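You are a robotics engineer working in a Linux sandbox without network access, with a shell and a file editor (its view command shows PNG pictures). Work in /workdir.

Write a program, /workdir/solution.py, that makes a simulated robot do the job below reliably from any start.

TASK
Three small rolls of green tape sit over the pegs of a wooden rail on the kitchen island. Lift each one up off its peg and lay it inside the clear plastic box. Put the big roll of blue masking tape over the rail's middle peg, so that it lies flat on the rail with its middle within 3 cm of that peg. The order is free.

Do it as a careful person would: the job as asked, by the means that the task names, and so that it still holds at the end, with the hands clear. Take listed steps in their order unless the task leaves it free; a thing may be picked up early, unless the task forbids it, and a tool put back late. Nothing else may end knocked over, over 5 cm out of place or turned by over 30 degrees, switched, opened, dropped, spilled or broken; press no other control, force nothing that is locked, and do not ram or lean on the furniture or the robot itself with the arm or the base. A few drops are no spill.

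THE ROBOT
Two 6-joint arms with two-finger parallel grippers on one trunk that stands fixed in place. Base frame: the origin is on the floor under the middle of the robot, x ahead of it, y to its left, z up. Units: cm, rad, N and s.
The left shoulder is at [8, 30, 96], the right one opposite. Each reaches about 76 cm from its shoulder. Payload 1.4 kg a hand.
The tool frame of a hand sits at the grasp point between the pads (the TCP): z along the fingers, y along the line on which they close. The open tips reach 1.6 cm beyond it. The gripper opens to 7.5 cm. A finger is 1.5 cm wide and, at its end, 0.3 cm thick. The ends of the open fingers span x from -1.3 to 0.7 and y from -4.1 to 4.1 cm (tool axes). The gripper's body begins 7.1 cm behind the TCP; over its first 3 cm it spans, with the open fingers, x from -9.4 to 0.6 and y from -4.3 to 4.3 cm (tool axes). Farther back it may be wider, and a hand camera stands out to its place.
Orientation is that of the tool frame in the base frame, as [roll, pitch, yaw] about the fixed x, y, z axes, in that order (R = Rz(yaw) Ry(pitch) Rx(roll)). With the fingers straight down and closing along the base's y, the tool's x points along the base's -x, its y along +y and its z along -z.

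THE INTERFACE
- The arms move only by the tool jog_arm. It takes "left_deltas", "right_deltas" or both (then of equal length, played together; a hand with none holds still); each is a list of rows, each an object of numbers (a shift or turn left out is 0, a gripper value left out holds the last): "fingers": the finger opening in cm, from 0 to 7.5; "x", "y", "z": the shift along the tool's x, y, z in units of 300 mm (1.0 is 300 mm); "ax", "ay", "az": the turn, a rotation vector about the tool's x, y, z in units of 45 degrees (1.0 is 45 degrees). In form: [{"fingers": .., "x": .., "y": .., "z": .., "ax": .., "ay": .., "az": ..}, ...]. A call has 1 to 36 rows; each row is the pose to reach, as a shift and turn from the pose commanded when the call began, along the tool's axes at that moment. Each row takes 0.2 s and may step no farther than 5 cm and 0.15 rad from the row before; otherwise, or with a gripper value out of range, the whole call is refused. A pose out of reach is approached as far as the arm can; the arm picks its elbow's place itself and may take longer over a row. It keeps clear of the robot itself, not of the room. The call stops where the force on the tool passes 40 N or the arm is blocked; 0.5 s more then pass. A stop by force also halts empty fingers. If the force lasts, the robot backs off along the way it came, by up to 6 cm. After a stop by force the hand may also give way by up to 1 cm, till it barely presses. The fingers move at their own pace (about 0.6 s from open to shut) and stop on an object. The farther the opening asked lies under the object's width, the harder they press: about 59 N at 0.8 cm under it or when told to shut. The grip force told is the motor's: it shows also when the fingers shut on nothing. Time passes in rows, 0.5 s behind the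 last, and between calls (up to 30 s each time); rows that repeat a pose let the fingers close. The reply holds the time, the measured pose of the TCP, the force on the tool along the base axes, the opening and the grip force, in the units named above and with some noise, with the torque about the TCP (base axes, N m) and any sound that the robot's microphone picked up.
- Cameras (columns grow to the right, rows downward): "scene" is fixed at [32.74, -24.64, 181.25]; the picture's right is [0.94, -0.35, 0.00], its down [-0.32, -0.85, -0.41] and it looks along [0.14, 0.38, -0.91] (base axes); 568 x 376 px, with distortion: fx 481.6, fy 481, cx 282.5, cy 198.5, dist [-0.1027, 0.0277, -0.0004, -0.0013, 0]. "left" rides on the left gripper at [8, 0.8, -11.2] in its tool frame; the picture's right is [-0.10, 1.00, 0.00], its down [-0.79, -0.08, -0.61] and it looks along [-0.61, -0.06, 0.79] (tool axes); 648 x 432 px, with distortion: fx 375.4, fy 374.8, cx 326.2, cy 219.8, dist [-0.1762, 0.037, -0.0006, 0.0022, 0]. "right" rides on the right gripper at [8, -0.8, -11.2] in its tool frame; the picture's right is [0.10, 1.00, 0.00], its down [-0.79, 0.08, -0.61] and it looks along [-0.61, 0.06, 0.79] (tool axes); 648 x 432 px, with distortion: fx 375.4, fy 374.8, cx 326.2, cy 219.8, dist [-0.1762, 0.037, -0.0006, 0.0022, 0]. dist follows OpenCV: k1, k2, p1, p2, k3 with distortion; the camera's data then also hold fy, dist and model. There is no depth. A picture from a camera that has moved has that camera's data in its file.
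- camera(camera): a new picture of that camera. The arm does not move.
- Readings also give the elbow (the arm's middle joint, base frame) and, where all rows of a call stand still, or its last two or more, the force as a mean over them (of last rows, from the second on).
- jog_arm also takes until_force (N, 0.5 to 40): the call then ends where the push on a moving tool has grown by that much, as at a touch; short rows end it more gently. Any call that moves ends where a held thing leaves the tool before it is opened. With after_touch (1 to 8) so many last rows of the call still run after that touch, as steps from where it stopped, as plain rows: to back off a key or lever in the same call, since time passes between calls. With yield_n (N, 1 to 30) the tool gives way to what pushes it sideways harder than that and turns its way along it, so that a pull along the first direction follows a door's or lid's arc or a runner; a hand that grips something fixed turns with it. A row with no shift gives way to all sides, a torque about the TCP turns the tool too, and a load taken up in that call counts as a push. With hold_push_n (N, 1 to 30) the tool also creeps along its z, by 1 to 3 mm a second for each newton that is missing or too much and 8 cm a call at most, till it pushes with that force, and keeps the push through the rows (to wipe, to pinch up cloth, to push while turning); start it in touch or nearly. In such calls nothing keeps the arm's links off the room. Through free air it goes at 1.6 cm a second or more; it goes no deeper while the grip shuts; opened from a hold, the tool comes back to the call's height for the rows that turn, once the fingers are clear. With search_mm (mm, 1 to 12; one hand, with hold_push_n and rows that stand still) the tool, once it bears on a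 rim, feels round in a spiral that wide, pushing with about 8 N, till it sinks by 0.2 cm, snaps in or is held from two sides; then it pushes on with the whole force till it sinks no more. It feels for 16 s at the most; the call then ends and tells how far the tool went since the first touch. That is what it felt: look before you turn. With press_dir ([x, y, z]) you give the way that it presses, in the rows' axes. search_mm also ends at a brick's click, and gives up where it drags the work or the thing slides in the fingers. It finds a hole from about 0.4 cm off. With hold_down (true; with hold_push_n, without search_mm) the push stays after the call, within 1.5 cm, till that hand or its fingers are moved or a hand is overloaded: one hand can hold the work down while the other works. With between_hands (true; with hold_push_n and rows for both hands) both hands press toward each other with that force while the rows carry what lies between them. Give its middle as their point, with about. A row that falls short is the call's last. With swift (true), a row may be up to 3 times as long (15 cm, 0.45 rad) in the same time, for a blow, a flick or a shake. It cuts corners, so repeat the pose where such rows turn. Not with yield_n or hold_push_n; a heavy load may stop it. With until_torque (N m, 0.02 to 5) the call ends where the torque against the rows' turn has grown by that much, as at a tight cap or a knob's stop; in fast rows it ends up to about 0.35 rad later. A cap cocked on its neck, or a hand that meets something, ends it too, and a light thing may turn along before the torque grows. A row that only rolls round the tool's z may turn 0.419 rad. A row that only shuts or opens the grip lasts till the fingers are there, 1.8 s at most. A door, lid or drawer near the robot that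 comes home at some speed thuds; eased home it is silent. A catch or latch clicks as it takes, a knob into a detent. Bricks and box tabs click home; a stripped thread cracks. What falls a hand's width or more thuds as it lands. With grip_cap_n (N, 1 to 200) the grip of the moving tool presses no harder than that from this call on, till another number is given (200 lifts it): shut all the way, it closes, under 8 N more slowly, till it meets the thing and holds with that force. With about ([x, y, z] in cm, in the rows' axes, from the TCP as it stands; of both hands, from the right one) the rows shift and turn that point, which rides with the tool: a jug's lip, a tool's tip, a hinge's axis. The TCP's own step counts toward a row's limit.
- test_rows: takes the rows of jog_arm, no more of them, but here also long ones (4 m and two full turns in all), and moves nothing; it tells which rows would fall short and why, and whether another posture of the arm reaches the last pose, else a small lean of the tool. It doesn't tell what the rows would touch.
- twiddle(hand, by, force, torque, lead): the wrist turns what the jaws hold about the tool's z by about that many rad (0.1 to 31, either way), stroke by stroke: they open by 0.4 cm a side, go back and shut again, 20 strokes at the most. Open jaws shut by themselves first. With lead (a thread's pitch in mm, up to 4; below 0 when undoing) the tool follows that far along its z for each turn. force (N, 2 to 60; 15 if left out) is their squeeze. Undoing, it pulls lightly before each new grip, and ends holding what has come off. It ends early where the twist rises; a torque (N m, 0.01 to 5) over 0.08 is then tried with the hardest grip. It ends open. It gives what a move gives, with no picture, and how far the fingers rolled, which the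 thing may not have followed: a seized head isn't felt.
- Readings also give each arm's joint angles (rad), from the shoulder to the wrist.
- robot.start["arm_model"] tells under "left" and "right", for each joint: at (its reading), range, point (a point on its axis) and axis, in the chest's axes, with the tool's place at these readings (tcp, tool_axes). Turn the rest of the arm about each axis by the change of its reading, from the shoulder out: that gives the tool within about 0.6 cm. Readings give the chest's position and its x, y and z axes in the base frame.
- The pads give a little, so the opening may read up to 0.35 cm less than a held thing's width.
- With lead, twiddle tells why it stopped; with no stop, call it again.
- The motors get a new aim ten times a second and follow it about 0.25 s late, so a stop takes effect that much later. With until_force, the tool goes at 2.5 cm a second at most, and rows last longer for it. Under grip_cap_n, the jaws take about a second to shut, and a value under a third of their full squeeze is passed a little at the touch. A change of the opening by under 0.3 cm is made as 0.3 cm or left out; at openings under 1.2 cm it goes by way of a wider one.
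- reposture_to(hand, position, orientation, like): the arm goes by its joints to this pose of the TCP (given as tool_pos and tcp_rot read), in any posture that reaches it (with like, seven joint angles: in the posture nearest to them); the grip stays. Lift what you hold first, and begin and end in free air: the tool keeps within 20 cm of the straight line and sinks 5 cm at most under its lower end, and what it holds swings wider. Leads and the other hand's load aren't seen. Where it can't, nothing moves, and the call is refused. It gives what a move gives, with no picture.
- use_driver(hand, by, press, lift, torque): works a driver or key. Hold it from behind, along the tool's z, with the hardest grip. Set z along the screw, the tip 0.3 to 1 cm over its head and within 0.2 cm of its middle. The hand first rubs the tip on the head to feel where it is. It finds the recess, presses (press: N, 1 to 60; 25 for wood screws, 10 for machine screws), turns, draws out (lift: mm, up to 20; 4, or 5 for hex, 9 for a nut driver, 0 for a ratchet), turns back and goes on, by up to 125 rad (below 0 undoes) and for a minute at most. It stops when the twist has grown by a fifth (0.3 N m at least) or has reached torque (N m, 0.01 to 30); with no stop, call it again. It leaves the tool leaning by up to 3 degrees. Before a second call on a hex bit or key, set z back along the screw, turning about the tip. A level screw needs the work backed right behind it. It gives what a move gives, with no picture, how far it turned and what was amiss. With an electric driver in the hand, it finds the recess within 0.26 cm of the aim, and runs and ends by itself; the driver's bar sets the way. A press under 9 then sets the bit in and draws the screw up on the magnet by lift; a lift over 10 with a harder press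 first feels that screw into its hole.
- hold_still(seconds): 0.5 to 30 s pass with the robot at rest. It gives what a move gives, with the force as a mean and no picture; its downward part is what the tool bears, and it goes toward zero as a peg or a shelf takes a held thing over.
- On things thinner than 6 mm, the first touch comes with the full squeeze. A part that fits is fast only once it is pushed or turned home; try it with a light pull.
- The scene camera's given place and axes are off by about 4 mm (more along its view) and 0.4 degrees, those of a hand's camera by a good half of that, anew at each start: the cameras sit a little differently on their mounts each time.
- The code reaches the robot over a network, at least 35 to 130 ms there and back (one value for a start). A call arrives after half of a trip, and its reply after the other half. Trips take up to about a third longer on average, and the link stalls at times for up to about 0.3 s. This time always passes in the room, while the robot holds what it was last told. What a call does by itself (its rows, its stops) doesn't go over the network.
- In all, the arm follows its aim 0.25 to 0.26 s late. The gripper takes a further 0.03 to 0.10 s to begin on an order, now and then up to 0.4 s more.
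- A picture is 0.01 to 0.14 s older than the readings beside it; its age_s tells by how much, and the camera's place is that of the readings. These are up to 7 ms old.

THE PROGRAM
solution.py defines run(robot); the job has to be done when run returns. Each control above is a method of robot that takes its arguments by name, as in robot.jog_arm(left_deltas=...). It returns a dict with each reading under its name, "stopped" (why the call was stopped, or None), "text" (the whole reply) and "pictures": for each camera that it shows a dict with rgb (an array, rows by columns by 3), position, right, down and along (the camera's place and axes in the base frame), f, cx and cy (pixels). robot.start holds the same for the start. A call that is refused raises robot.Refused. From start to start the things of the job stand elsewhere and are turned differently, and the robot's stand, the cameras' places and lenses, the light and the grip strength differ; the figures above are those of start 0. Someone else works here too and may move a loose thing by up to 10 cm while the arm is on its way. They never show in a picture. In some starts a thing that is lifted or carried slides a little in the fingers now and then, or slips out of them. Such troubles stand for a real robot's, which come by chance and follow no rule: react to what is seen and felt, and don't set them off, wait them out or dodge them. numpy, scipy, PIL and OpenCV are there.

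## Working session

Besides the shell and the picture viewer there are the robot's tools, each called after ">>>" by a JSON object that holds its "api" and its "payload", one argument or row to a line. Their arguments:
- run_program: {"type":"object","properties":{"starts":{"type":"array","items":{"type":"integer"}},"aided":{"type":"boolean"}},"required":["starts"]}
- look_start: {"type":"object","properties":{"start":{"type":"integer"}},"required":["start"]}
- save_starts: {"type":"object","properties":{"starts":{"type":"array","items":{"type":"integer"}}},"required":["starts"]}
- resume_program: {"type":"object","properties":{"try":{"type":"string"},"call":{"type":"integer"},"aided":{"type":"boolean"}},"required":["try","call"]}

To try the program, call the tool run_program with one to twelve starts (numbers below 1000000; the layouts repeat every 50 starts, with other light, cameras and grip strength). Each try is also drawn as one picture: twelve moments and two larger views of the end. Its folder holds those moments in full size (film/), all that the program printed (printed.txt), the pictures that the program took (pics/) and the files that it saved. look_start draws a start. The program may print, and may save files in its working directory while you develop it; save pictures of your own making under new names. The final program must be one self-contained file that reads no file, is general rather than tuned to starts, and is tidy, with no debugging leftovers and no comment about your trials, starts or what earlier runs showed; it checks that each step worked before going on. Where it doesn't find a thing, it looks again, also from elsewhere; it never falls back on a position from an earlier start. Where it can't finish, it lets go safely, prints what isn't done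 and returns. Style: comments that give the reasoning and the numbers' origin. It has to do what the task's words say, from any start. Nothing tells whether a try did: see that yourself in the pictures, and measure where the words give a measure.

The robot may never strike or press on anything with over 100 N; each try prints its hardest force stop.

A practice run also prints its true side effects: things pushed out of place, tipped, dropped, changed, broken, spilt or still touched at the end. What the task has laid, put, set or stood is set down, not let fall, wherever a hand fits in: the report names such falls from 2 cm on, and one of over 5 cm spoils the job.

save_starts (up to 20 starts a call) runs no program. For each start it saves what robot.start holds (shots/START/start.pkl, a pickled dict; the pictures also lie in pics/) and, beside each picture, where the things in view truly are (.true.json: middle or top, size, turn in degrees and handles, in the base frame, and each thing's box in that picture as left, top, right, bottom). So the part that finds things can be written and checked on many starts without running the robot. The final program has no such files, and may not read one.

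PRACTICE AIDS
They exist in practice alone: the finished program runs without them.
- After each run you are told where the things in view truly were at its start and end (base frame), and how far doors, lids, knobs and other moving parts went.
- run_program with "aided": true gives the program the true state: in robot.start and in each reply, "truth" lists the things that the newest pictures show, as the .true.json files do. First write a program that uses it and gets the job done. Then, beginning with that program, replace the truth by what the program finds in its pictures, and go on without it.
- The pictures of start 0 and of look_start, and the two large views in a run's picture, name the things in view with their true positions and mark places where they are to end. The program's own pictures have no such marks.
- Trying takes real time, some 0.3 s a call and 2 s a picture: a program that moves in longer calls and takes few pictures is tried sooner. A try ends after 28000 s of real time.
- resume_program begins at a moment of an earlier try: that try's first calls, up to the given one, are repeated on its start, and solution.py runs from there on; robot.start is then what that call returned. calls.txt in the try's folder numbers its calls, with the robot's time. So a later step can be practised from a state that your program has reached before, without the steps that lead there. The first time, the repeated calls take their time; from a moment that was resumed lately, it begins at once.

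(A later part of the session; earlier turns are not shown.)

```bash
cd /workdir && cat src/d_scene.py && cat dev/t_seq.py && cat dev/dbg.py dev/nt.sh
```

```text
# ---------------------------------------------------------------- the scene

class Block(namedtuple("Block", "place half corner top")):
    """An obstacle: a rounded rectangle that stands on the island and reaches up to top."""

    def distance(self, points):
        beside = rounded_distance(self.place.local(points), self.half, self.corner)
        above = points[..., 2] - self.top
        outside = np.hypot(np.maximum(beside, 0), np.maximum(above, 0))
        return outside + np.minimum(np.maximum(beside, above), 0)


def post(centre, radius, top):
    return Block(Place(centre, 0.0), np.array([radius, radius]), radius, top)


def half_height(roll, axis):
    """How far a roll reaches below and above its centre."""
    upright = np.minimum(np.abs(axis[..., 2]), 1)
    return roll.half * upright + roll.radius * np.sqrt(1 - upright ** 2)


def same(a, b):
    """Whether two sightings are of one roll; stacked rolls in the box lie 3.5 cm apart."""
    return a.roll is b.roll and apart(a.centre, b.centre) < 2.4


class Scene:
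    """What one picture tells of the things of the job; what it doesn't show is None or missing.

    slack: how far (cm) the camera's place may be off. The scene camera's is right by definition.
    last: the scene before this one, which tells where to look hardest.
    """

    CELL = 0.5

    def __init__(self, view, slack=0.01, last=None):
        self.view, self.slack = view, slack
        rail, score = search_rail(view, WORK_AREA, np.radians(np.arange(0, 180, 2.5)))
        box, support = search_box(view, slack, last and last.box)
        note("  rail", rail.centre, np.degrees(rail.yaw), score, "box", box.centre, np.degrees(box.yaw), support)  # DBG
        # The rail mostly scores 2 to 3, and other things up to 1.5. In a burnt-out picture it is
        # found only while it bears its rolls; later it is enough to see that it hasn't moved.
        self.rail = rail if score > 1.6 else None
        if not self.rail and last and last.rail and rail_likeness(view, last.view, last.rail) > 0.7:
            self.rail = last.rail
        self.box = box if support > 0.55 else None      # the true box gives 0.65 or more
        self.rolls = self.find_rolls(GREEN) + self.find_rolls(BLUE)

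    # ---- finding

    def map_island(self):
        """Map how far each spot lies from the island's edge and from things not of the job."""
        self.grid = level_grid(at_height(WORK_AREA[0], TABLE), WORK_AREA[1], self.CELL)
        colour = np.log(sample(self.view.rgb, self.view.project(self.grid)) + 10)
        # Most of what surrounds the rail is bare top; shade changes its brightness alone.
        near_rail = np.linalg.norm(self.grid - self.rail.centre, axis=2) < 20
        off = colour - np.median(colour[near_rail], 0)
        shade = off.mean(2)
        bare = (np.abs(off - shade[..., None]).max(2) < 0.13) & (shade > -0.5)
        bare = cv2.morphologyEx(bare.astype(np.uint8), cv2.MORPH_OPEN, np.ones((3, 3), np.uint8))
        # A long thing may cut the bare top into a left and a right part; 5 cm are bridged.
        joined = cv2.morphologyEx(bare, cv2.MORPH_CLOSE, np.ones((11, 1), np.uint8), borderValue=0)
        outlines, _ = cv2.findContours(joined | bare, cv2.RETR_EXTERNAL, cv2.CHAIN_APPROX_SIMPLE)
        outline = max(outlines, key=cv2.contourArea)
        island = cv2.fillConvexPoly(np.zeros_like(bare), cv2.convexHull(outline), 1)
        things = island & (1 - bare)
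        for block, z in product(self.blocks(), np.arange(TABLE, PEG_TOP, 1.0)):
            things[block.distance(self.view.behind(self.grid, z)) < 0.8] = 0
        things = cv2.morphologyEx(things, cv2.MORPH_OPEN, np.ones((3, 3), np.uint8))
        self.to_edge = cv2.distanceTransform(island, cv2.DIST_L2, 5) * self.CELL
        self.to_things = cv2.distanceTransform(1 - things, cv2.DIST_L2, 5) * self.CELL

    def on_map(self, chart, points, outside):
        return sample(chart, (points - self.grid[0, 0])[..., :2] / self.CELL, outside)

    def rest(self, seen):
        """Move a sighting along its line of sight till it lies on the rail, box or island."""
        half = half_height(seen.roll, seen.axis)
        for z, bears in ((RAIL_TOP, self.over_rail), (BOX_FLOOR, self.in_box)):
            centre = self.view.behind(seen.centre, z + half)
            if bears(centre):
                return seen._replace(centre=centre)
        return seen._replace(centre=self.view.behind(seen.centre, TABLE + half))

    def find_rolls(self, roll):
        """The rolls of one kind, the clearest first."""
        view, slack, fits = self.view, self.slack, []
        for spot in ring_spots(view, roll, TABLE + 2 * roll.half, WORK_AREA):
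            # The spot is the middle of the top face; a first rest tells what the roll lies on.
            guess = self.rest(Sighting(roll, spot - roll.half * UP, UP, 0.0))
            centre = view.behind(spot, guess.centre[2] + roll.half) - roll.half * UP
            fits.append(fit_roll(view, roll, centre, UP, slack, 0.1 * slack)._replace(axis=UP))
        # In the box the rolls hide parts of each other; elsewhere a poor fit hints at a tilt.
        found = []
        for seen in sorted(fits, key=lambda seen: -seen.support):
            need = 0.35 if self.in_box(seen.centre) else 0.7
            if seen.support < need and len(found) < roll.number and not self.in_box(seen.centre):
                tilted = find_tilted_roll(view, seen, 3.0)
                seen, need = tilted if tilted.support > seen.support + 0.15 else seen, 0.55
            seen = self.rest(seen)
            note("  roll", roll.name, seen.centre, seen.axis, seen.support)  # DBG
            if seen.support > need and not any(same(seen, other) for other in found):
                found.append(seen)
        return sorted(found, key=lambda seen: -seen.support)[:roll.number]

    def complete(self, other):
        """Take over from another scene what this one lacks."""
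        if (other.rail and not self.rail) or (other.box and not self.box):
            self.rail, self.box = self.rail or other.rail, self.box or other.box
            # A roll's place follows from what it lies on.
            self.rolls = self.find_rolls(GREEN) + self.find_rolls(BLUE)
        for seen in other.rolls:
            own = [known for known in self.rolls if known.roll is seen.roll]
            if len(own) < seen.roll.number and not any(same(seen, known) for known in own):
                self.rolls.append(seen)

    def move_box(self, box):
        self.rolls = [seen._replace(centre=box.carry(seen.centre, self.box))
                      if self.in_box(seen.centre) else seen for seen in self.rolls]
        self.box = box

    # ---- asking

    def rolls_of(self, roll, boxed):
        return [seen for seen in self.rolls
                if seen.roll is roll and self.in_box(seen.centre) == boxed]

    def over_rail(self, point):
        return self.rail is not None and (np.abs(self.rail.local(point)) < RAIL_HALF).all()

    def in_box(self, point):
        return (self.box is not None
                and rounded_distance(self.box.local(point), BOX_HALF, BOX_CORNER) < -1.5)

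    def blocks(self):
        blocks = [Block(self.rail, RAIL_HALF, 0.1, RAIL_TOP)]
        blocks += [post(self.rail.centre + k * PEG_PITCH * heading(self.rail.yaw), 0.45, PEG_TOP)
                   for k in (-1, 0, 1)]
        blocks += [post(centre, roll.radius, centre[2] + half_height(roll, axis))
                   for roll, centre, axis, _ in self.rolls]
        return blocks + ([Block(self.box, BOX_HALF, BOX_CORNER, BOX_RIM + 0.2)] if self.box else [])

    def room_from_others(self, points):
        """Distance of points from things not of the job, taken to be 4 cm high like the mallet."""
        return np.maximum(self.on_map(self.to_things, points, 20.0), points[..., 2] - TABLE - 4)

    def room_in_box(self, points):
        """Distance of points from the inside of the box's tapered wall."""
        share = np.clip((points[..., 2:] - BOX_FLOOR) / (BOX_RIM - BOX_FLOOR), 0, 1)
        half = BOX_FLOOR_HALF + share * (BOX_HALF - 0.4 - BOX_FLOOR_HALF)
        inside = -rounded_distance(self.box.local(points), half, BOX_CORNER - 0.4)
        return np.maximum(inside, points[..., 2] - BOX_RIM - 0.2)


__name__='x'; exec(open('/workdir/dev/t_prior.py').read())
def prior(arm,sig,ref):
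    s=np.sign(arm.pivots[0,1]); j=arm.solve(np.array([45,22*s,90.]),hand_axes(0.,0.)); at,_,pv,h=arm.chain(j)
    M=np.eye(9); M[6:,:6]=-np.cross(h,at-pv).T
    return M@np.diag(np.r_[np.radians(sig),ref]**2)@M.T
def trial(P,Q):
    first,rest,norms=[],[],[]
    for name,side,st,rs in sets:
        if name.startswith('pose') or name.endswith('023_start40'): continue
        arm=Arm(Fake(st),side); x=np.zeros(9); D=arm.first_doubt if P is None else prior(arm,*P); last=None
        for r in rs:
            if last is not None: D=D+(min(1,norm(r['j']-last['j']))+(2 if r['n']-last['n']>12 else 0.05))*np.diag(np.asarray(Q)**2)
            arm.joints=r['j']; R,d=arm.correction(x); c,a,k=min(r['obs'],key=lambda o:norm(o[2]-r['g'][0]))
            if norm(k-r['g'][0])<26: (first if last is None else rest).append(R@c+d-k)
            L=np.linalg.cholesky(D); f=least_squares(lambda u:np.r_[resid(arm,r,x+L@u),u],np.zeros(9),method='lm')
            x=x+L@f.x; D=L@np.linalg.inv(f.jac.T@f.jac)@L.T; last=r; norms.append(norm(f.x))
    f,r=np.abs(first),np.abs(rest)
    return 'first rms',np.sqrt((f**2).mean(0)),'rest mean',r.mean(0).round(3),'p95',np.percentile(r,95,axis=0),'norm p50/95/99/max',np.percentile(norms,[50,95,99,100])
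np.set_printoptions(precision=3)
old=np.repeat([0.003,0.012,0.2],3); P=([0.8,1.0,0.8,4,1.6,2.6],[.7,.7,.3])
T=[(None,old),(P,old),(P,np.repeat([0.003,0.006,0.1],3)),(P,np.repeat([0.002,0.004,0.07],3)),(P,np.repeat([0.003,0.003,0.1],3)),(P,np.repeat([0.001,0.002,0.04],3))]
for p,q in T[int(sys.argv[1])::2]: print('new' if p else 'old',q[::3],*trial(p,q))
import pickle as _pk
np.set_printoptions(precision=2, suppress=True, linewidth=200)
_LOG=[]; _F=open('notes.txt','w')
def note(*a):
    print(*[('%.2f'%x if isinstance(x,(float,np.floating)) else x) for x in a],file=_F,flush=True)
class _Spy:
    def __init__(s,r): s.r=r; s.start=r.start; s.Refused=r.Refused; s.n=0; s.truth=r.start.get('truth')
    def __getattr__(s,n):
        f=getattr(s.r,n)
        def g(**k):
            o=f(**k); s.n+=1
            if n=='camera':
                note('    pic',k['camera'],'call',s.n)
                if 'truth' in o: s.truth=o['truth']
            else:
                for l in o['text'].split('\n'):
                    if not (l.startswith(('left_','right_','chest','t:')) or 'joints allow' in l): note('    !!',l)
            return o
        return g
def tell(robot,names=('insulating tape','food box','masking tape roll','dowelled rail')):
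    if robot.truth: note('  TRUTH',*[f"{x['name'][:4]} {x['centre']} y{x['yaw']:.0f} t{x['tilt']} |" for x in robot.truth if x['name'] in names and 'centre' in x])
_run=run
def run(robot):
    try: _run(_Spy(robot))
    finally: _pk.dump([(v.position,v.axes,n,c) for v,n,c in _VIEWS],open('views.pkl','wb'))
_VIEWS=[]; _look=Arm.look; _JOB=[]; _init=Job.__init__
def _i(self,r): _init(self,r); _JOB.append(self)
Job.__init__=_i
def _l(self):
    v=_look(self); s=_JOB[-1].scene
    _VIEWS.append((v,self.robot.n,dict(side=self.side,tcp=self.tcp,axes=self.axes,rail=s.rail and tuple(s.rail),box=s.box and tuple(s.box),rolls=[(x.roll.name,x.centre,x.axis) for x in s.rolls])))
    if len(_VIEWS)>1: o=_VIEWS[-2][0]; o.rgb=o.tint=o.purity=o.blueness=o.dark=None
    return v
Arm.look=_l
#!/bin/bash
# nt.sh RUN [pattern]  compact notes; lines carry the call number of the last picture
awk '/^    pic/{c=$4;next} /^    mark|^  roll |^  rail \[/{next} {if ($0 ~ /^    [lr] /) print; else print "#" c, $0}' /workdir/runs/$1/notes.txt | sed -E 's/ +/ /g; s/ F \[[^]]*\]//; s/\[ /[/g; s/ \]/]/g' | grep -E "${2:-.}"
```

```bash
cd /workdir && cat src/b_vision.py; cat dev/lib.py dev/t_plan.py dev/t_scene.py
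```

```text
# ---------------------------------------------------------------- pictures

class View:
    """A picture with its lens and its camera's place (rows of axes: right, down, along)."""

    def __init__(self, picture):
        self.rgb = cv2.GaussianBlur(picture["rgb"].astype(np.float32), (0, 0), 0.7)
        self.position = np.array(picture["position"], float)
        given = [picture["right"], picture["down"], picture["along"]]
        u, _, vt = np.linalg.svd(np.array(given, float))
        self.axes = u @ vt
        self.focal = np.array([picture["f"], picture.get("fy", picture["f"])])
        self.middle = np.array([picture["cx"], picture["cy"]])
        self.dist = np.array(picture.get("dist", np.zeros(5)), float)
        # The robot is dark and grey; nothing of the job is.
        bright = self.rgb.max(2)
        self.dark = ((bright < 90) & (bright - self.rgb.min(2) < 18)).astype(np.float32)
        # How strongly each pixel has a roll's colour; linear, so that edges stay in place.
        self.tint = {roll: self.rgb @ np.float32(roll.weights) / 255 for roll in (GREEN, BLUE)}
        # The same without the brightness: 0 on wood, and cut off at 0.2, which a roll passes.
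        self.purity = {roll: np.clip(tint * 255 / (bright + 25), 0, 0.2)
                       for roll, tint in self.tint.items()}
        # The log ratio of blue to red, which light and shade leave alone.
        self.blueness = np.log((self.rgb[..., 2] + 20) / (self.rgb[..., 0] + 20))

    def project(self, points):
        seen = (points - self.position) @ self.axes.T
        depth = np.maximum(seen[..., 2], 0.01)
        x, y = seen[..., 0] / depth, seen[..., 1] / depth
        k1, k2, p1, p2, k3 = self.dist
        r2 = x * x + y * y
        gain = 1 + r2 * (k1 + r2 * (k2 + r2 * k3))
        bent = np.stack([x * gain + 2 * p1 * x * y + p2 * (r2 + 2 * x * x),
                         y * gain + 2 * p2 * x * y + p1 * (r2 + 2 * y * y)], -1)
        return np.clip(bent * self.focal + self.middle, -9999, 9999)

    def outward(self, points, tangents):
        """Pixels of points on an outline, and the outline's outward normals in the picture."""
        pixels = self.project(points)
        along = self.project(points + 0.01 * tangents) - pixels
        along /= np.linalg.norm(along, axis=1, keepdims=True) + 1e-9
        return pixels, np.column_stack([-along[:, 1], along[:, 0]])

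    def shows(self, points):
        """Whether points lie within the picture."""
        seen = (points - self.position) @ self.axes.T
        pixels = self.project(points)
        # Far off the axis the lens model folds points back into the picture.
        ahead = np.linalg.norm(seen[..., :2], axis=-1) < 1.5 * seen[..., 2]
        return ahead & ((pixels >= 0) & (pixels < self.dark.shape[::-1])).all(-1)

    def behind(self, points, z):
        """Where the lines of sight through points reach height z."""
        way = points - self.position
        return self.position + way * (z - self.position[2]) / way[..., 2:]

    def pixels_per_cm(self, point):
        return self.focal[0] / norm(point - self.position)


def sample(image, pixels, outside=0.0):
    """Values of an image at an array of pixels with one or two leading dimensions."""
    grid = pixels.astype(np.float32).reshape(len(pixels), -1, 2)
    values = cv2.remap(image, grid, None, cv2.INTER_LINEAR, borderValue=(outside,) * 4)
    return values.reshape(pixels.shape[:-1] + image.shape[2:])


def level_grid(centre, reach, cell):
    """Points of a level grid that reaches so far in x and y from its centre."""
    x, y = np.meshgrid(*[np.arange(-r, r + cell / 2, cell) for r in reach])
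    return centre + np.stack([x, y, 0 * x], -1)


# ---------------------------------------------------------------- finding rolls

Sighting = namedtuple("Sighting", "roll centre axis support")


def roll_outline(roll, centre, axis, eye, count=48):
    """Points and tangents of the edges at which a roll's colour ends, seen from eye."""
    height = (eye - centre) @ axis
    toward = eye - centre - height * axis
    distance = norm(toward) + 1e-6
    toward /= distance
    aside = np.cross(axis, toward)
    angles = (np.arange(count) + 0.5) * 2 * np.pi / count
    radial = np.outer(np.cos(angles), toward) + np.outer(np.sin(angles), aside)
    along = np.cross(axis, radial)
    wall_seen = np.cos(angles) > roll.radius / distance
    points, tangents = [], []
    for side in (1, -1):
        face = centre + side * roll.half * axis
        face_seen = side * height > roll.half
        # A rim is on the silhouette where just one of the two surfaces at it shows.
        edge = wall_seen != face_seen
        points.append(face + roll.radius * radial[edge])
        tangents.append(along[edge] * (side if face_seen else -side))
        if side * height > roll.half + 0.12 * distance:
            points.append(face + roll.bore * radial[::2])
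            tangents.append(-side * along[::2])
        if distance > 1.5 * roll.radius:
            graze = np.arccos(roll.radius / distance)
            flank = roll.radius * (np.cos(graze) * toward + side * np.sin(graze) * aside)
            points.append(centre + flank + np.outer(np.linspace(-0.7, 0.7, 5) * roll.half, axis))
            tangents.append(np.tile(side * axis, (5, 1)))
    return np.vstack(points), np.vstack(tangents)


def strongest_edges(image, pixels, normals, window):
    """Offset along each normal at which the image falls most steeply, and by how much."""
    steps = np.arange(-window - 1.5, window + 1.6, 0.5)
    profile = sample(image, pixels[:, None] + steps[:, None] * normals[:, None], np.nan)
    fall = np.nan_to_num(profile[:, :-4] - profile[:, 4:])
    steps = steps[2:-2]
    best = np.argmax(fall * (1 - 0.3 * (steps / steps[-1]) ** 2), 1).clip(1, len(steps) - 2)
    before, peak, after = (fall[np.arange(len(best)), best + i] for i in (-1, 0, 1))
    between = np.clip((before - after) / (2 * (before - 2 * peak + after) - 1e-9), -1, 1)
    return steps[best] + 0.5 * between, peak


def fit_roll(view, roll, centre, axis, height_doubt, axis_doubt):
    """Fit a roll's outline to the picture's edges, from a guess that is within 0.7 cm.

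    The doubts (cm, rad) say how far the guessed height and axis may be off. The support of
    the result is the share of the unhidden outline that lies on an edge.
    """
    scale = view.pixels_per_cm(centre)
    state = np.zeros(6)                                  # shift and turn from the guess
    doubts = np.array([3.0, 3.0, height_doubt] + [axis_doubt] * 3)
    other_roll = view.purity[BLUE if roll is GREEN else GREEN]
    for reach in (0.8, 0.5, 0.3, 0.15, 0.1):
        rotation = turn(state[3:])
        points, tangents = roll_outline(roll, centre + state[:3], rotation @ axis, view.position)
        pixels, normals = view.outward(points, tangents)
        window = max(2.0, round(reach * scale))
        offsets, falls = strongest_edges(view.tint[roll], pixels, normals, window)
        edges = pixels + offsets[:, None] * normals
        unhidden = sample(view.dark, pixels, 1.0) < 0.5
        # An edge against the robot may be a finger's edge in front of the roll.
        free = sample(view.dark, edges + 3 * normals, 1.0) < 0.5
        free &= sample(other_roll, pixels - 3 * normals) < 0.15
        good = free & (falls > 0.03)
        if good.sum() < 16:
            return Sighting(roll, centre, axis, 0.0)
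        body = (points[good] - centre - state[:3]) @ rotation

        def misfit(s):
            moved = view.project(centre + s[:3] + body @ turn(s[3:]).T)
            return ((moved - edges[good]) * normals[good]).sum(1)

        for _ in range(3):
            weight = 1 / np.sqrt(1 + (misfit(state) / max(0.5, window / 5)) ** 2)
            state = least_squares(lambda s: np.r_[weight * misfit(s), s / doubts], state,
                                  max_nfev=4).x
    on_edge = (np.abs(misfit(state)) < 1.0).sum()
    support = on_edge / max((unhidden & free).sum(), on_edge, 0.5 * len(points))
    return Sighting(roll, centre + state[:3], turn(state[3:]) @ axis, float(support))


def search_roll(view, roll, centre, axis, reach):
    """The place within reach of centre where a roll's outline best encloses its colour, and
    how well it does."""
    points, tangents = roll_outline(roll, centre, axis, view.position, 24)
    _, normals = view.outward(points, tangents)
    band = normals * max(1.5, 0.25 * view.pixels_per_cm(centre))
    across = np.arange(-reach, reach + 0.01, 0.3)
    # The distance shows only in the size, which a far camera can't tell.
    along = across[::2] if norm(centre - view.position) < 50 else [0.0]
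    sight = (centre - view.position) / norm(centre - view.position)
    right = np.cross(view.axes[1], sight)
    frame = np.array([right / norm(right), np.cross(sight, right / norm(right)), sight])
    shifts = np.stack(np.meshgrid(across, across, along), -1).reshape(-1, 3) @ frame
    pixels = view.project(points + shifts[:, None])
    purity = view.purity[roll]
    score = (sample(purity, pixels - band) - sample(purity, pixels + band)).mean(1)
    return centre + shifts[np.argmax(score)], score.max()


def best_supported(sightings):
    return max(sightings, key=lambda seen: seen.support)


def find_roll(view, guess, reach):
    """A roll as it shows within reach of a guess, with about the guessed tilt."""
    centre, _ = search_roll(view, guess.roll, guess.centre, guess.axis, reach)
    return best_supported(fit_roll(view, guess.roll, start, guess.axis, 1.0, 0.1)
                          for start in (guess.centre, centre))


def find_tilted_roll(view, guess, reach):
    """A roll as it shows within reach of a guess, however it is tilted."""
    axes = [turn(tilt * heading(way)) @ UP for tilt in np.radians([15, 35, 55, 80])
            for way in np.linspace(0, 2 * np.pi, round(20 * np.sin(tilt)), endpoint=False)]
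    matches = sorted(((*search_roll(view, guess.roll, guess.centre, axis, reach), axis)
                      for axis in axes), key=lambda match: -match[1])
    seen = best_supported(fit_roll(view, guess.roll, centre, axis, 1.0, 0.3)
                          for centre, _, axis in matches[:5])
    return seen._replace(axis=np.copysign(1, seen.axis[2]) * seen.axis)


def ring_spots(view, roll, z, region):
    """Middles of the rings of a roll's colour in a region (centre, reach), put at height z."""
    cell = 0.25
    grid = level_grid(at_height(region[0], z), region[1], cell)
    purity = sample(view.purity[roll], view.project(grid)) * view.shows(grid)
    radius = np.linalg.norm(level_grid(np.zeros(3), (roll.radius + 3,) * 2, cell), axis=2)
    face = (radius > roll.bore + 0.1) & (radius < roll.radius - 0.1)
    # A ring has another colour inside it and round it, unlike a mark on the blue floor.
    hole, around = radius < 0.5 * roll.bore, np.abs(radius - roll.radius - 2.5) < 0.5
    template = face / face.sum() - 0.7 * hole / hole.sum() - 0.7 * around / around.sum()
    score = cv2.filter2D(purity, -1, template)
    spots = []
    while score.max() > 0.06 and len(spots) < 8:
        spots.append(grid[np.unravel_index(np.argmax(score), score.shape)])
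        score[np.linalg.norm(grid - spots[-1], axis=2) < 0.8 * roll.radius] = 0
    return spots


# ---------------------------------------------------------------- finding the rail and the box

SEARCH_CELL = 0.3


def along_line(points, length, marks):
    return np.column_stack([np.interp(marks, length, values) for values in points.T])


def rounded_outline(half, corner, count):
    """Evenly spaced points and outward normals of a level rounded rectangle about the origin."""
    angles = np.linspace(0, 2 * np.pi, 2000, endpoint=False) + 1e-3
    normals = heading(np.r_[angles, angles[0]])
    points = np.sign(normals) * np.r_[np.subtract(half, corner), 0] + corner * normals
    length = np.r_[0, np.cumsum(np.linalg.norm(np.diff(points, axis=0), axis=1))]
    marks = (np.arange(count) + 0.5) * length[-1] / count
    return along_line(points, length, marks), along_line(normals, length, marks)


def clear_of_things(view):
    """Where a picture shows neither the robot nor a roll, nor their blurred edges."""
    hidden = (view.dark > 0.5) | (view.purity[GREEN] > 0.08) | (view.purity[BLUE] > 0.15)
    return 1 - cv2.dilate(hidden.astype(np.float32), np.ones((7, 7), np.uint8))


def edge_field(view, grid, contrast):
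    """On a level grid, arrows up to 1 long that point into a thing which is bluer than the
    island by about contrast. Far stronger edges belong to other things and fade out."""
    blur = max(0.1, 0.4 * SEARCH_CELL * view.pixels_per_cm(grid.mean((0, 1))))
    level = sample(cv2.GaussianBlur(view.blueness, (0, 0), blur), view.project(grid), np.nan)
    level[~view.shows(grid)] = np.nan
    slope = np.gradient(cv2.GaussianBlur(level / contrast, (0, 0), 0.17 / SEARCH_CELL), SEARCH_CELL)
    slope = np.nan_to_num(np.dstack(slope[::-1]))
    steep = np.linalg.norm(slope, axis=2, keepdims=True)
    clear = sample(clear_of_things(view), view.project(grid))[..., None]
    return clear * slope / np.hypot(steep, 0.5) / (1 + (steep / 5) ** 2)


def outline_match(field, points, normals, yaw):
    """For each cell, how well a field's arrows point into an outline that is turned by yaw."""
    rotation = turn(yaw * UP)
    cells = np.round(points @ rotation.T / SEARCH_CELL).astype(int)
    half = np.abs(cells).max()
    template = np.zeros((2 * half + 1, 2 * half + 1, 2), np.float32)
    np.add.at(template, (cells[:, 1] + half, cells[:, 0] + half), -(normals @ rotation.T)[:, :2])
    padded = np.pad(field.astype(np.float32), ((half, half), (half, half), (0, 0)))
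    return cv2.matchTemplate(padded, template / len(points), cv2.TM_CCORR)


def peg_map(view, feet):
    """How much a view looks like a bare peg standing on each of these points, from 0 to 1.

    The pegs are some 30 % yellower than the rail.
    """
    wood = np.where((view.purity[BLUE] > 0.08) | (view.dark > 0.5), np.nan, view.blueness)
    aside = np.cross(feet - view.position, UP)
    aside /= np.linalg.norm(aside, axis=-1, keepdims=True) + 1e-9
    votes = []
    for z in (0.5, 1.1, 1.7, 2.3):
        left, peg, right = (sample(wood, view.project(feet + z * UP + way * aside), np.nan)
                            for way in (-1.1, 0.0, 1.1))
        votes.append(np.clip(np.nan_to_num(np.minimum(left, right) - peg) / 0.25, 0, 1))
    shown = (np.mean(votes, 0) * view.shows(feet)).astype(np.float32)
    return cv2.GaussianBlur(shown, (0, 0), 0.2 / SEARCH_CELL)


def search_rail(view, region, yaws):
    """The rail in a region (centre, reach), by its outline and its three pegs; and the score.

    The pegs alone are faint from straight above, and the outline alone is easily mistaken.
    """
    tops = level_grid(at_height(region[0], RAIL_TOP), np.add(region[1], RAIL_HALF[0]), SEARCH_CELL)
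    # The rail is 8 to 20 % yellower than the island. It ends at its foot on the side toward the
    # camera, and at its top on the far side.
    field = 0.0
    for grid, facing in ((tops - (RAIL_TOP - TABLE) * UP, 1), (tops, -1)):
        arrows = edge_field(view, grid, -0.12)
        away = (arrows * (grid - view.position)[..., :2]).sum(2, keepdims=True)
        field += arrows * (facing * away > 0)
    pegs = peg_map(view, tops)
    # An edge looks like pegs all along, so what shows between the three counts against them.
    gaps = pegs.copy()
    # A green roll stands in for the peg that it hides; under the blue one there may be pegs.
    for spot in ring_spots(view, GREEN, RAIL_TOP + 2 * GREEN.half, WORK_AREA):
        off = np.linalg.norm((tops - spot)[..., :2], axis=2)
        pegs[off < 2.5] = 0.8 - 0.1 * off[off < 2.5] ** 2
        gaps[off < 5.0] = 0
    for spot in ring_spots(view, BLUE, RAIL_TOP + 2 * BLUE.half, WORK_AREA):
        pegs = np.maximum(pegs, 0.4 * (np.linalg.norm((tops - spot)[..., :2], axis=2) < 6.5))
    points, normals = rounded_outline(RAIL_HALF, 0.1, 200)
    outside = (np.abs(tops - region[0])[..., :2] > region[1]).any(2)
    cells = (tops - tops[0, 0])[..., :2] / SEARCH_CELL
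    best = (None, -np.inf)
    for yaw in yaws:
        step = heading(yaw)[:2] * PEG_PITCH / SEARCH_CELL
        row = np.array([sample(pegs, cells + k * step) for k in (-1, 0, 1)])
        score = row.mean(0) + row.min(0) - sum(sample(gaps, cells + k * step) for k in (-0.5, 0.5))
        # The short ends count threefold: they tell the rail from the island's edge.
        score += 2 * outline_match(field, points, normals * [3, 1, 1], yaw)
        score[outside] = -np.inf
        if score.max() > best[1]:
            best = (Place(tops.reshape(-1, 3)[score.argmax()], yaw), score.max())
    return best


def rail_likeness(view, earlier, rail):
    """How alike two pictures of one camera are round the rail's ends; near 1 if it stayed put."""
    clear = clear_of_things(view) * clear_of_things(earlier)
    edges = [cv2.GaussianBlur(picture.rgb[..., 2], (0, 0), 1) for picture in (view, earlier)]
    edges = [image - cv2.GaussianBlur(image * clear, (0, 0), 2.5)
             / (cv2.GaussianBlur(clear, (0, 0), 2.5) + 1e-6) for image in edges]
    likeness = []
    for way in (1, -1):
        end = np.array([way * (RAIL_HALF[0] + 0.5), 0.0, (TABLE - RAIL_TOP) / 2])
        pixels = view.project(rail.to_room(level_grid(end, (2.0, 4.0), 0.2)))
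        now, then = (sample(image * clear, pixels).ravel() for image in edges)
        likeness.append(now @ then / (norm(now) * norm(then) + 1e-6))
    return min(likeness)


def search_box(view, slack, last):
    """The box anywhere in the work area, and the fit's support; slack is the doubt of its height.

    The clear plastic makes what lies behind it about 5 % bluer. That is faint, so the best few
    matches of the rim are each given a closer look, and its last place, if any, a head start.
    """
    grid = level_grid(at_height(WORK_AREA[0], BOX_RIM), WORK_AREA[1], SEARCH_CELL)
    field = edge_field(view, grid, 0.05)
    points, normals = rounded_outline(BOX_HALF, BOX_CORNER, 160)
    yaws = np.radians(np.arange(0, 180, 4))
    scores = np.array([outline_match(field, points, normals, yaw) for yaw in yaws])
    if last:
        scores += 0.25 * (np.linalg.norm(grid - last.centre, axis=2) < 2)
    fits = []
    for _ in range(3):
        k, i, j = np.unravel_index(scores.argmax(), scores.shape)
        box, support = fit_box(view, Place(grid[i, j], yaws[k]), slack)
        fits.append((scores[k, i, j] + support, box, support))
        scores[:, np.linalg.norm(grid - grid[i, j], axis=2) < 3] = 0
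    note("  boxes", *[f"{f[0]:.2f}/{f[2]:.2f}" for f in fits])  # DBG
    return max(fits, key=lambda fit: fit[0])[1:]


def box_silhouette(view, box, count=100):
    """Points (in the box's own axes) on its silhouette, their pixels and outward normals."""
    def flatten(points):
        seen = (box.to_room(points) - view.position) @ view.axes.T
        return (seen[:, :2] / np.maximum(seen[:, 2:], 1.0)).astype(np.float32)

    hulls = []
    for part in BOX_PARTS:
        points = np.vstack([rounded_outline(half, corner, 120)[0] + (z - BOX_RIM) * UP
                            for half, corner, z in part])
        order = cv2.convexHull(flatten(points), returnPoints=False).ravel()
        hulls.append(points[np.r_[order[::-1], order[-1]]])
    points, tangents = [], []
    for hull, other in permutations(hulls):
        length = np.r_[0, np.cumsum(np.linalg.norm(np.diff(flatten(hull), axis=0), axis=1))]
        marks = (np.arange(count) + 0.5) * length[-1] / count
        here, ahead = (along_line(hull, length, marks + step) for step in (0, 0.4 * marks[0]))
        cover = flatten(other)
        bare = [cv2.pointPolygonTest(cover, spot, False) < 0 for spot in flatten(here).tolist()]
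        points.append(here[bare])
        tangents.append((ahead - here)[bare])
    points = np.vstack(points)
    return (points, *view.outward(box.to_room(points), np.vstack(tangents) @ box.axes.T))


def nudge_box(view, box, reach, swing):
    """The place within reach and swing of a guess at which the box's silhouette fits best."""
    scale = view.pixels_per_cm(box.centre)
    clear = clear_of_things(view)
    blueness, weight = (cv2.GaussianBlur(image, (0, 0), max(0.6, 0.1 * scale))
                        for image in (view.blueness * clear, clear))
    blueness /= weight + 1e-6
    shifts = level_grid(np.zeros(3), (reach, reach), 0.25).reshape(-1, 1, 3)
    best = (-np.inf, box)
    for yaw in box.yaw + np.linspace(-swing, swing, 2 * int(swing / 0.04) + 1):
        turned = Place(box.centre, yaw)
        points, _, normals = box_silhouette(view, turned, 60)
        pixels = view.project(turned.to_room(points) + shifts)
        inner, outer = (pixels + way * max(1.5, 0.25 * scale) * normals for way in (-1, 1))
        rise = sample(blueness, inner) - sample(blueness, outer)
        votes = rise / np.hypot(rise, 0.025) / (1 + (rise / 0.2) ** 2)
        score = (votes * sample(clear, inner) * sample(clear, outer)).mean(1)
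        if score.max() > best[0]:
            best = (score.max(), Place(box.centre + shifts[score.argmax(), 0], yaw))
    return best[1]


def fit_box(view, box, height_doubt):
    """Fit the box's silhouette to the picture's edges, from a guess that is within 0.6 cm.

    Returns the place and the share of the unhidden silhouette that lies on an edge.
    """
    scale = view.pixels_per_cm(box.centre)
    blueness = cv2.GaussianBlur(view.blueness, (0, 0), max(0.5, 0.07 * scale))
    clear = clear_of_things(view)
    state = np.zeros(4)                                  # shift and turn from the guess

    def place(s):
        return Place(box.centre + s[:3], box.yaw + s[3])

    for reach in (0.7, 0.45, 0.3, 0.3):
        points, pixels, out = box_silhouette(view, place(state))
        offsets, falls = strongest_edges(blueness, pixels, out, max(2.0, round(reach * scale)))
        edges = pixels + offsets[:, None] * out
        free = sample(clear, pixels) * sample(clear, edges) > 0.5
        good = free & (falls > 0.008) & (falls < 0.15)
        if good.sum() < 20:
            return box, 0.0

        def misfit(s):
            moved = view.project(place(s).to_room(points))
            return ((moved - edges) * out).sum(1)[good] / max(0.6, 0.07 * scale)

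        for _ in range(3):
            weight = 1 / np.sqrt(1 + (misfit(state) * 0.3 / reach) ** 2)
            state = least_squares(lambda s: np.r_[weight * misfit(s), s[:2], s[2] / height_doubt],
                                  state, max_nfev=4).x
    on_edge = (np.abs(misfit(state)) < 1.5).sum()
    return place(state), float(on_edge / max(free.sum(), 0.4 * len(points)))


def find_box(view, guess, reach):
    """The box as it shows in a hand's view within reach of a guess, and the fit's support.

    Glare in the box can mislead the search, so several heights and the guess itself are tried.
    """
    guesses = [nudge_box(view, Place(guess.centre + z * UP, guess.yaw), reach, 0.08 * reach)
               for z in (-0.5, 0.0, 0.5)]
    return max((fit_box(view, box, 0.3) for box in [guess] + guesses), key=lambda fit: fit[1])


# ---------------------------------------------------------------- finding the fingertips

def camera_offset(view, tcp, axes):
    """How far the hand's camera sits from its given place (tool axes), and the fit's support.

    It is found from the outline of the fully open fingertips, whose true place is known.
    """
    points, tangents = [], []
    for side in (1, -1):
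        # The end of the pad, the finger's top, and its outer flank, which thickens backward.
        corners = np.array([[-0.5, 3.75, 1.6], [0.6, 3.75, 1.6], [0.6, 4.0, 1.6], [0.6, 4.2, 0.0]])
        corners[:, 1] *= side
        for a, b, count in zip(corners, corners[1:], (8, 3, 8)):
            points.append(a + np.outer(np.linspace(0.2, 0.85, count), b - a))
            tangents.append(np.tile(side * (a - b), (count, 1)))
    points, tangents = tcp + np.vstack(points) @ axes.T, np.vstack(tangents) @ axes.T
    darkness = -np.minimum(view.rgb.max(2), 170) / 255
    _, normals = view.outward(points, tangents)
    across = np.arange(-0.9, 0.91, 0.075)
    shifts = np.stack(np.meshgrid(across, across, across[::3]), -1).reshape(-1, 3) @ view.axes
    pixels = view.project(points + shifts[:, None])
    contrast = sample(darkness, pixels - 2 * normals) - sample(darkness, pixels + 2 * normals)
    shift = shifts[np.argmax(np.minimum(contrast, 0.15).mean(1))]
    pixels = view.project(points + shift)
    offsets, falls = strongest_edges(darkness, pixels, normals, 3)
    edges = pixels + offsets[:, None] * normals

    def misfit(s):
        return ((view.project(points + s) - edges) * normals).sum(1) * (falls > 0.06)

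    shift = least_squares(lambda s: np.r_[misfit(s), s], shift, loss="cauchy").x
    return -shift @ axes, float(((np.abs(misfit(shift)) < 1.2) & (falls > 0.06)).mean())


import pickle,glob,sys,os
import numpy as np
np.set_printoptions(precision=2, suppress=True, linewidth=200)
def note(*a): pass
for f in sorted(glob.glob('/workdir/src/[a-z]_*.py')): exec(compile(open(f).read(),f,'exec'))
class Fake:
    def __init__(s,start): s.start=start
def things(tr,n): return [x for x in tr if x['name']==n and 'centre' in x]
import json,time
def load_pic(path):
    p=json.load(open(path[:-4]+'.json')); p['rgb']=cv2.imread(path)[...,::-1]; return View(p)
sys.path.insert(0,'/workdir/dev')
from pics import files as _files
def hand_view(run,call):
    pos,ax,n,c=[x for x in pickle.load(open(f'runs/{run}/views.pkl','rb')) if x[2]==call][0]
    v=load_pic(_files(run)[call]); v.position,v.axes=pos,ax
    c['rolls']=[Sighting(GREEN if n[0]=='g' else BLUE,p,a,1) for n,p,a in c['rolls']]
    for k in ('rail','box'): c[k]=c[k] and Place(*c[k])
    return v,c
def draw(im,v,s,col,k=1):
    for p in v.project(roll_outline(s.roll,s.centre,s.axis,v.position)[0]): cv2.circle(im,tuple(np.round(p*k).astype(int).tolist()),2,col,-1)
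exec(open('/workdir/dev/lib.py').read())
import time
def lay(p,sc,roll,grip):
    q=plan_laying(p.arm,sc,roll,p.hold,grip.release,[p.goal])
    return '%s%d/%d'%(p.arm.side[0],round(np.degrees(np.arccos(-p.hold.axes[2,2]))),round(np.degrees(tilt_of(q.frame[:,2]))))
for i in range(int(sys.argv[1]),50,int(sys.argv[2])):
    t0=time.time()
    st=pickle.load(open(f'shots/{i}/start.pkl','rb')); v=View(st['pictures']['scene']); sc=Scene(v); sc.map_island(); assert len(sc.rolls)==4 and sc.box and all(tilt_of(s.axis)==0 for s in sc.rolls),i; A=[Arm(Fake(st),h) for h in('left','right')]
    o=[]
    def pop(s): sc.rolls=[x for x in sc.rolls if x is not s]
    for k in range(3):
        bg=box_goals(sc)
        P=[(plan_taking(A,sc,s,ACROSS,staging_goals(A,sc,s,GREEN_WALL,bg)),s) for s in sorted([s for s in sc.rolls if s.roll is GREEN and sc.over_rail(s.centre)],key=lambda s:hardship(A,sc,s,ACROSS))[:1]]
        P=[x for x in P if x[0]]
        if not P: o.append('NO PEG PLAN'); break
        p,s=min(P,key=lambda x:x[0].cost); pop(s); t=Sighting(GREEN,p.goal.point+.95*UP,UP,1); sc.rolls.append(t)
        q=plan_taking(A,sc,t,GREEN_WALL,bg)
        if not q: o.append('NO BOX PLAN'); break
        o.append('%s%.1f>%s,%.1f%s'%(p.arm.side[0],p.cost,lay(q,sc,GREEN,GREEN_WALL),q.cost,'!%d'%q.goal.cost if q.goal.cost else '')); pop(t); sc.rolls.append(Sighting(GREEN,at_height(q.goal.point,90.15),UP,1))
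    b=[s for s in sc.rolls if s.roll is BLUE][0]
    p=plan_taking(A,sc,b,BLUE_WALL,[Goal(sc.rail.centre,0)])
    if i in (2,6,10) or '!' in ''.join(o) or 'NO' in ''.join(o) or not p or max(float(x.split(',')[1]) for x in o)>1.2 or max(float(x[1:4]) for x in o)>3: print(i,*o,'|','%.1f'%p.cost if p else 'NO RING PLAN','%.0fs'%(time.time()-t0),flush=True)
exec(open('/workdir/dev/lib.py').read())
L=[]
def note(*a): L.append(a)
for i in range(int(sys.argv[1]),60,2):
    L.clear(); t0=time.time()
    st=pickle.load(open(f'shots/{i}/start.pkl','rb')); v=View(st['pictures']['scene']); sc=Scene(v)
    tr=json.load(open(glob.glob(f'shots/{i}/pics/*scene.true.json')[0]))['things']
    for n,pl in (('dowelled rail',sc.rail),('food box',sc.box)):
        if pl and apart(pl.centre,np.array(things(tr,n)[0]['centre']))>1.7: print(i,'WRONG',n,pl)
    if not(len(sc.rolls)==4 and sc.box and sc.rail and all(tilt_of(s.axis)==0 for s in sc.rolls)) or min(s.support for s in sc.rolls)<.7:
        print(i,'%.1fs'%(time.time()-t0),bool(sc.box),bool(sc.rail),len(sc.rolls),*['%s %s t%d %.2f;'%(l[1][0],l[2].round(),np.degrees(tilt_of(l[3])),l[4]) for l in L[1:] if l[4]>.4 and not (l[4]>.7 and tilt_of(l[3])==0)],'n',len(L)-1)
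```

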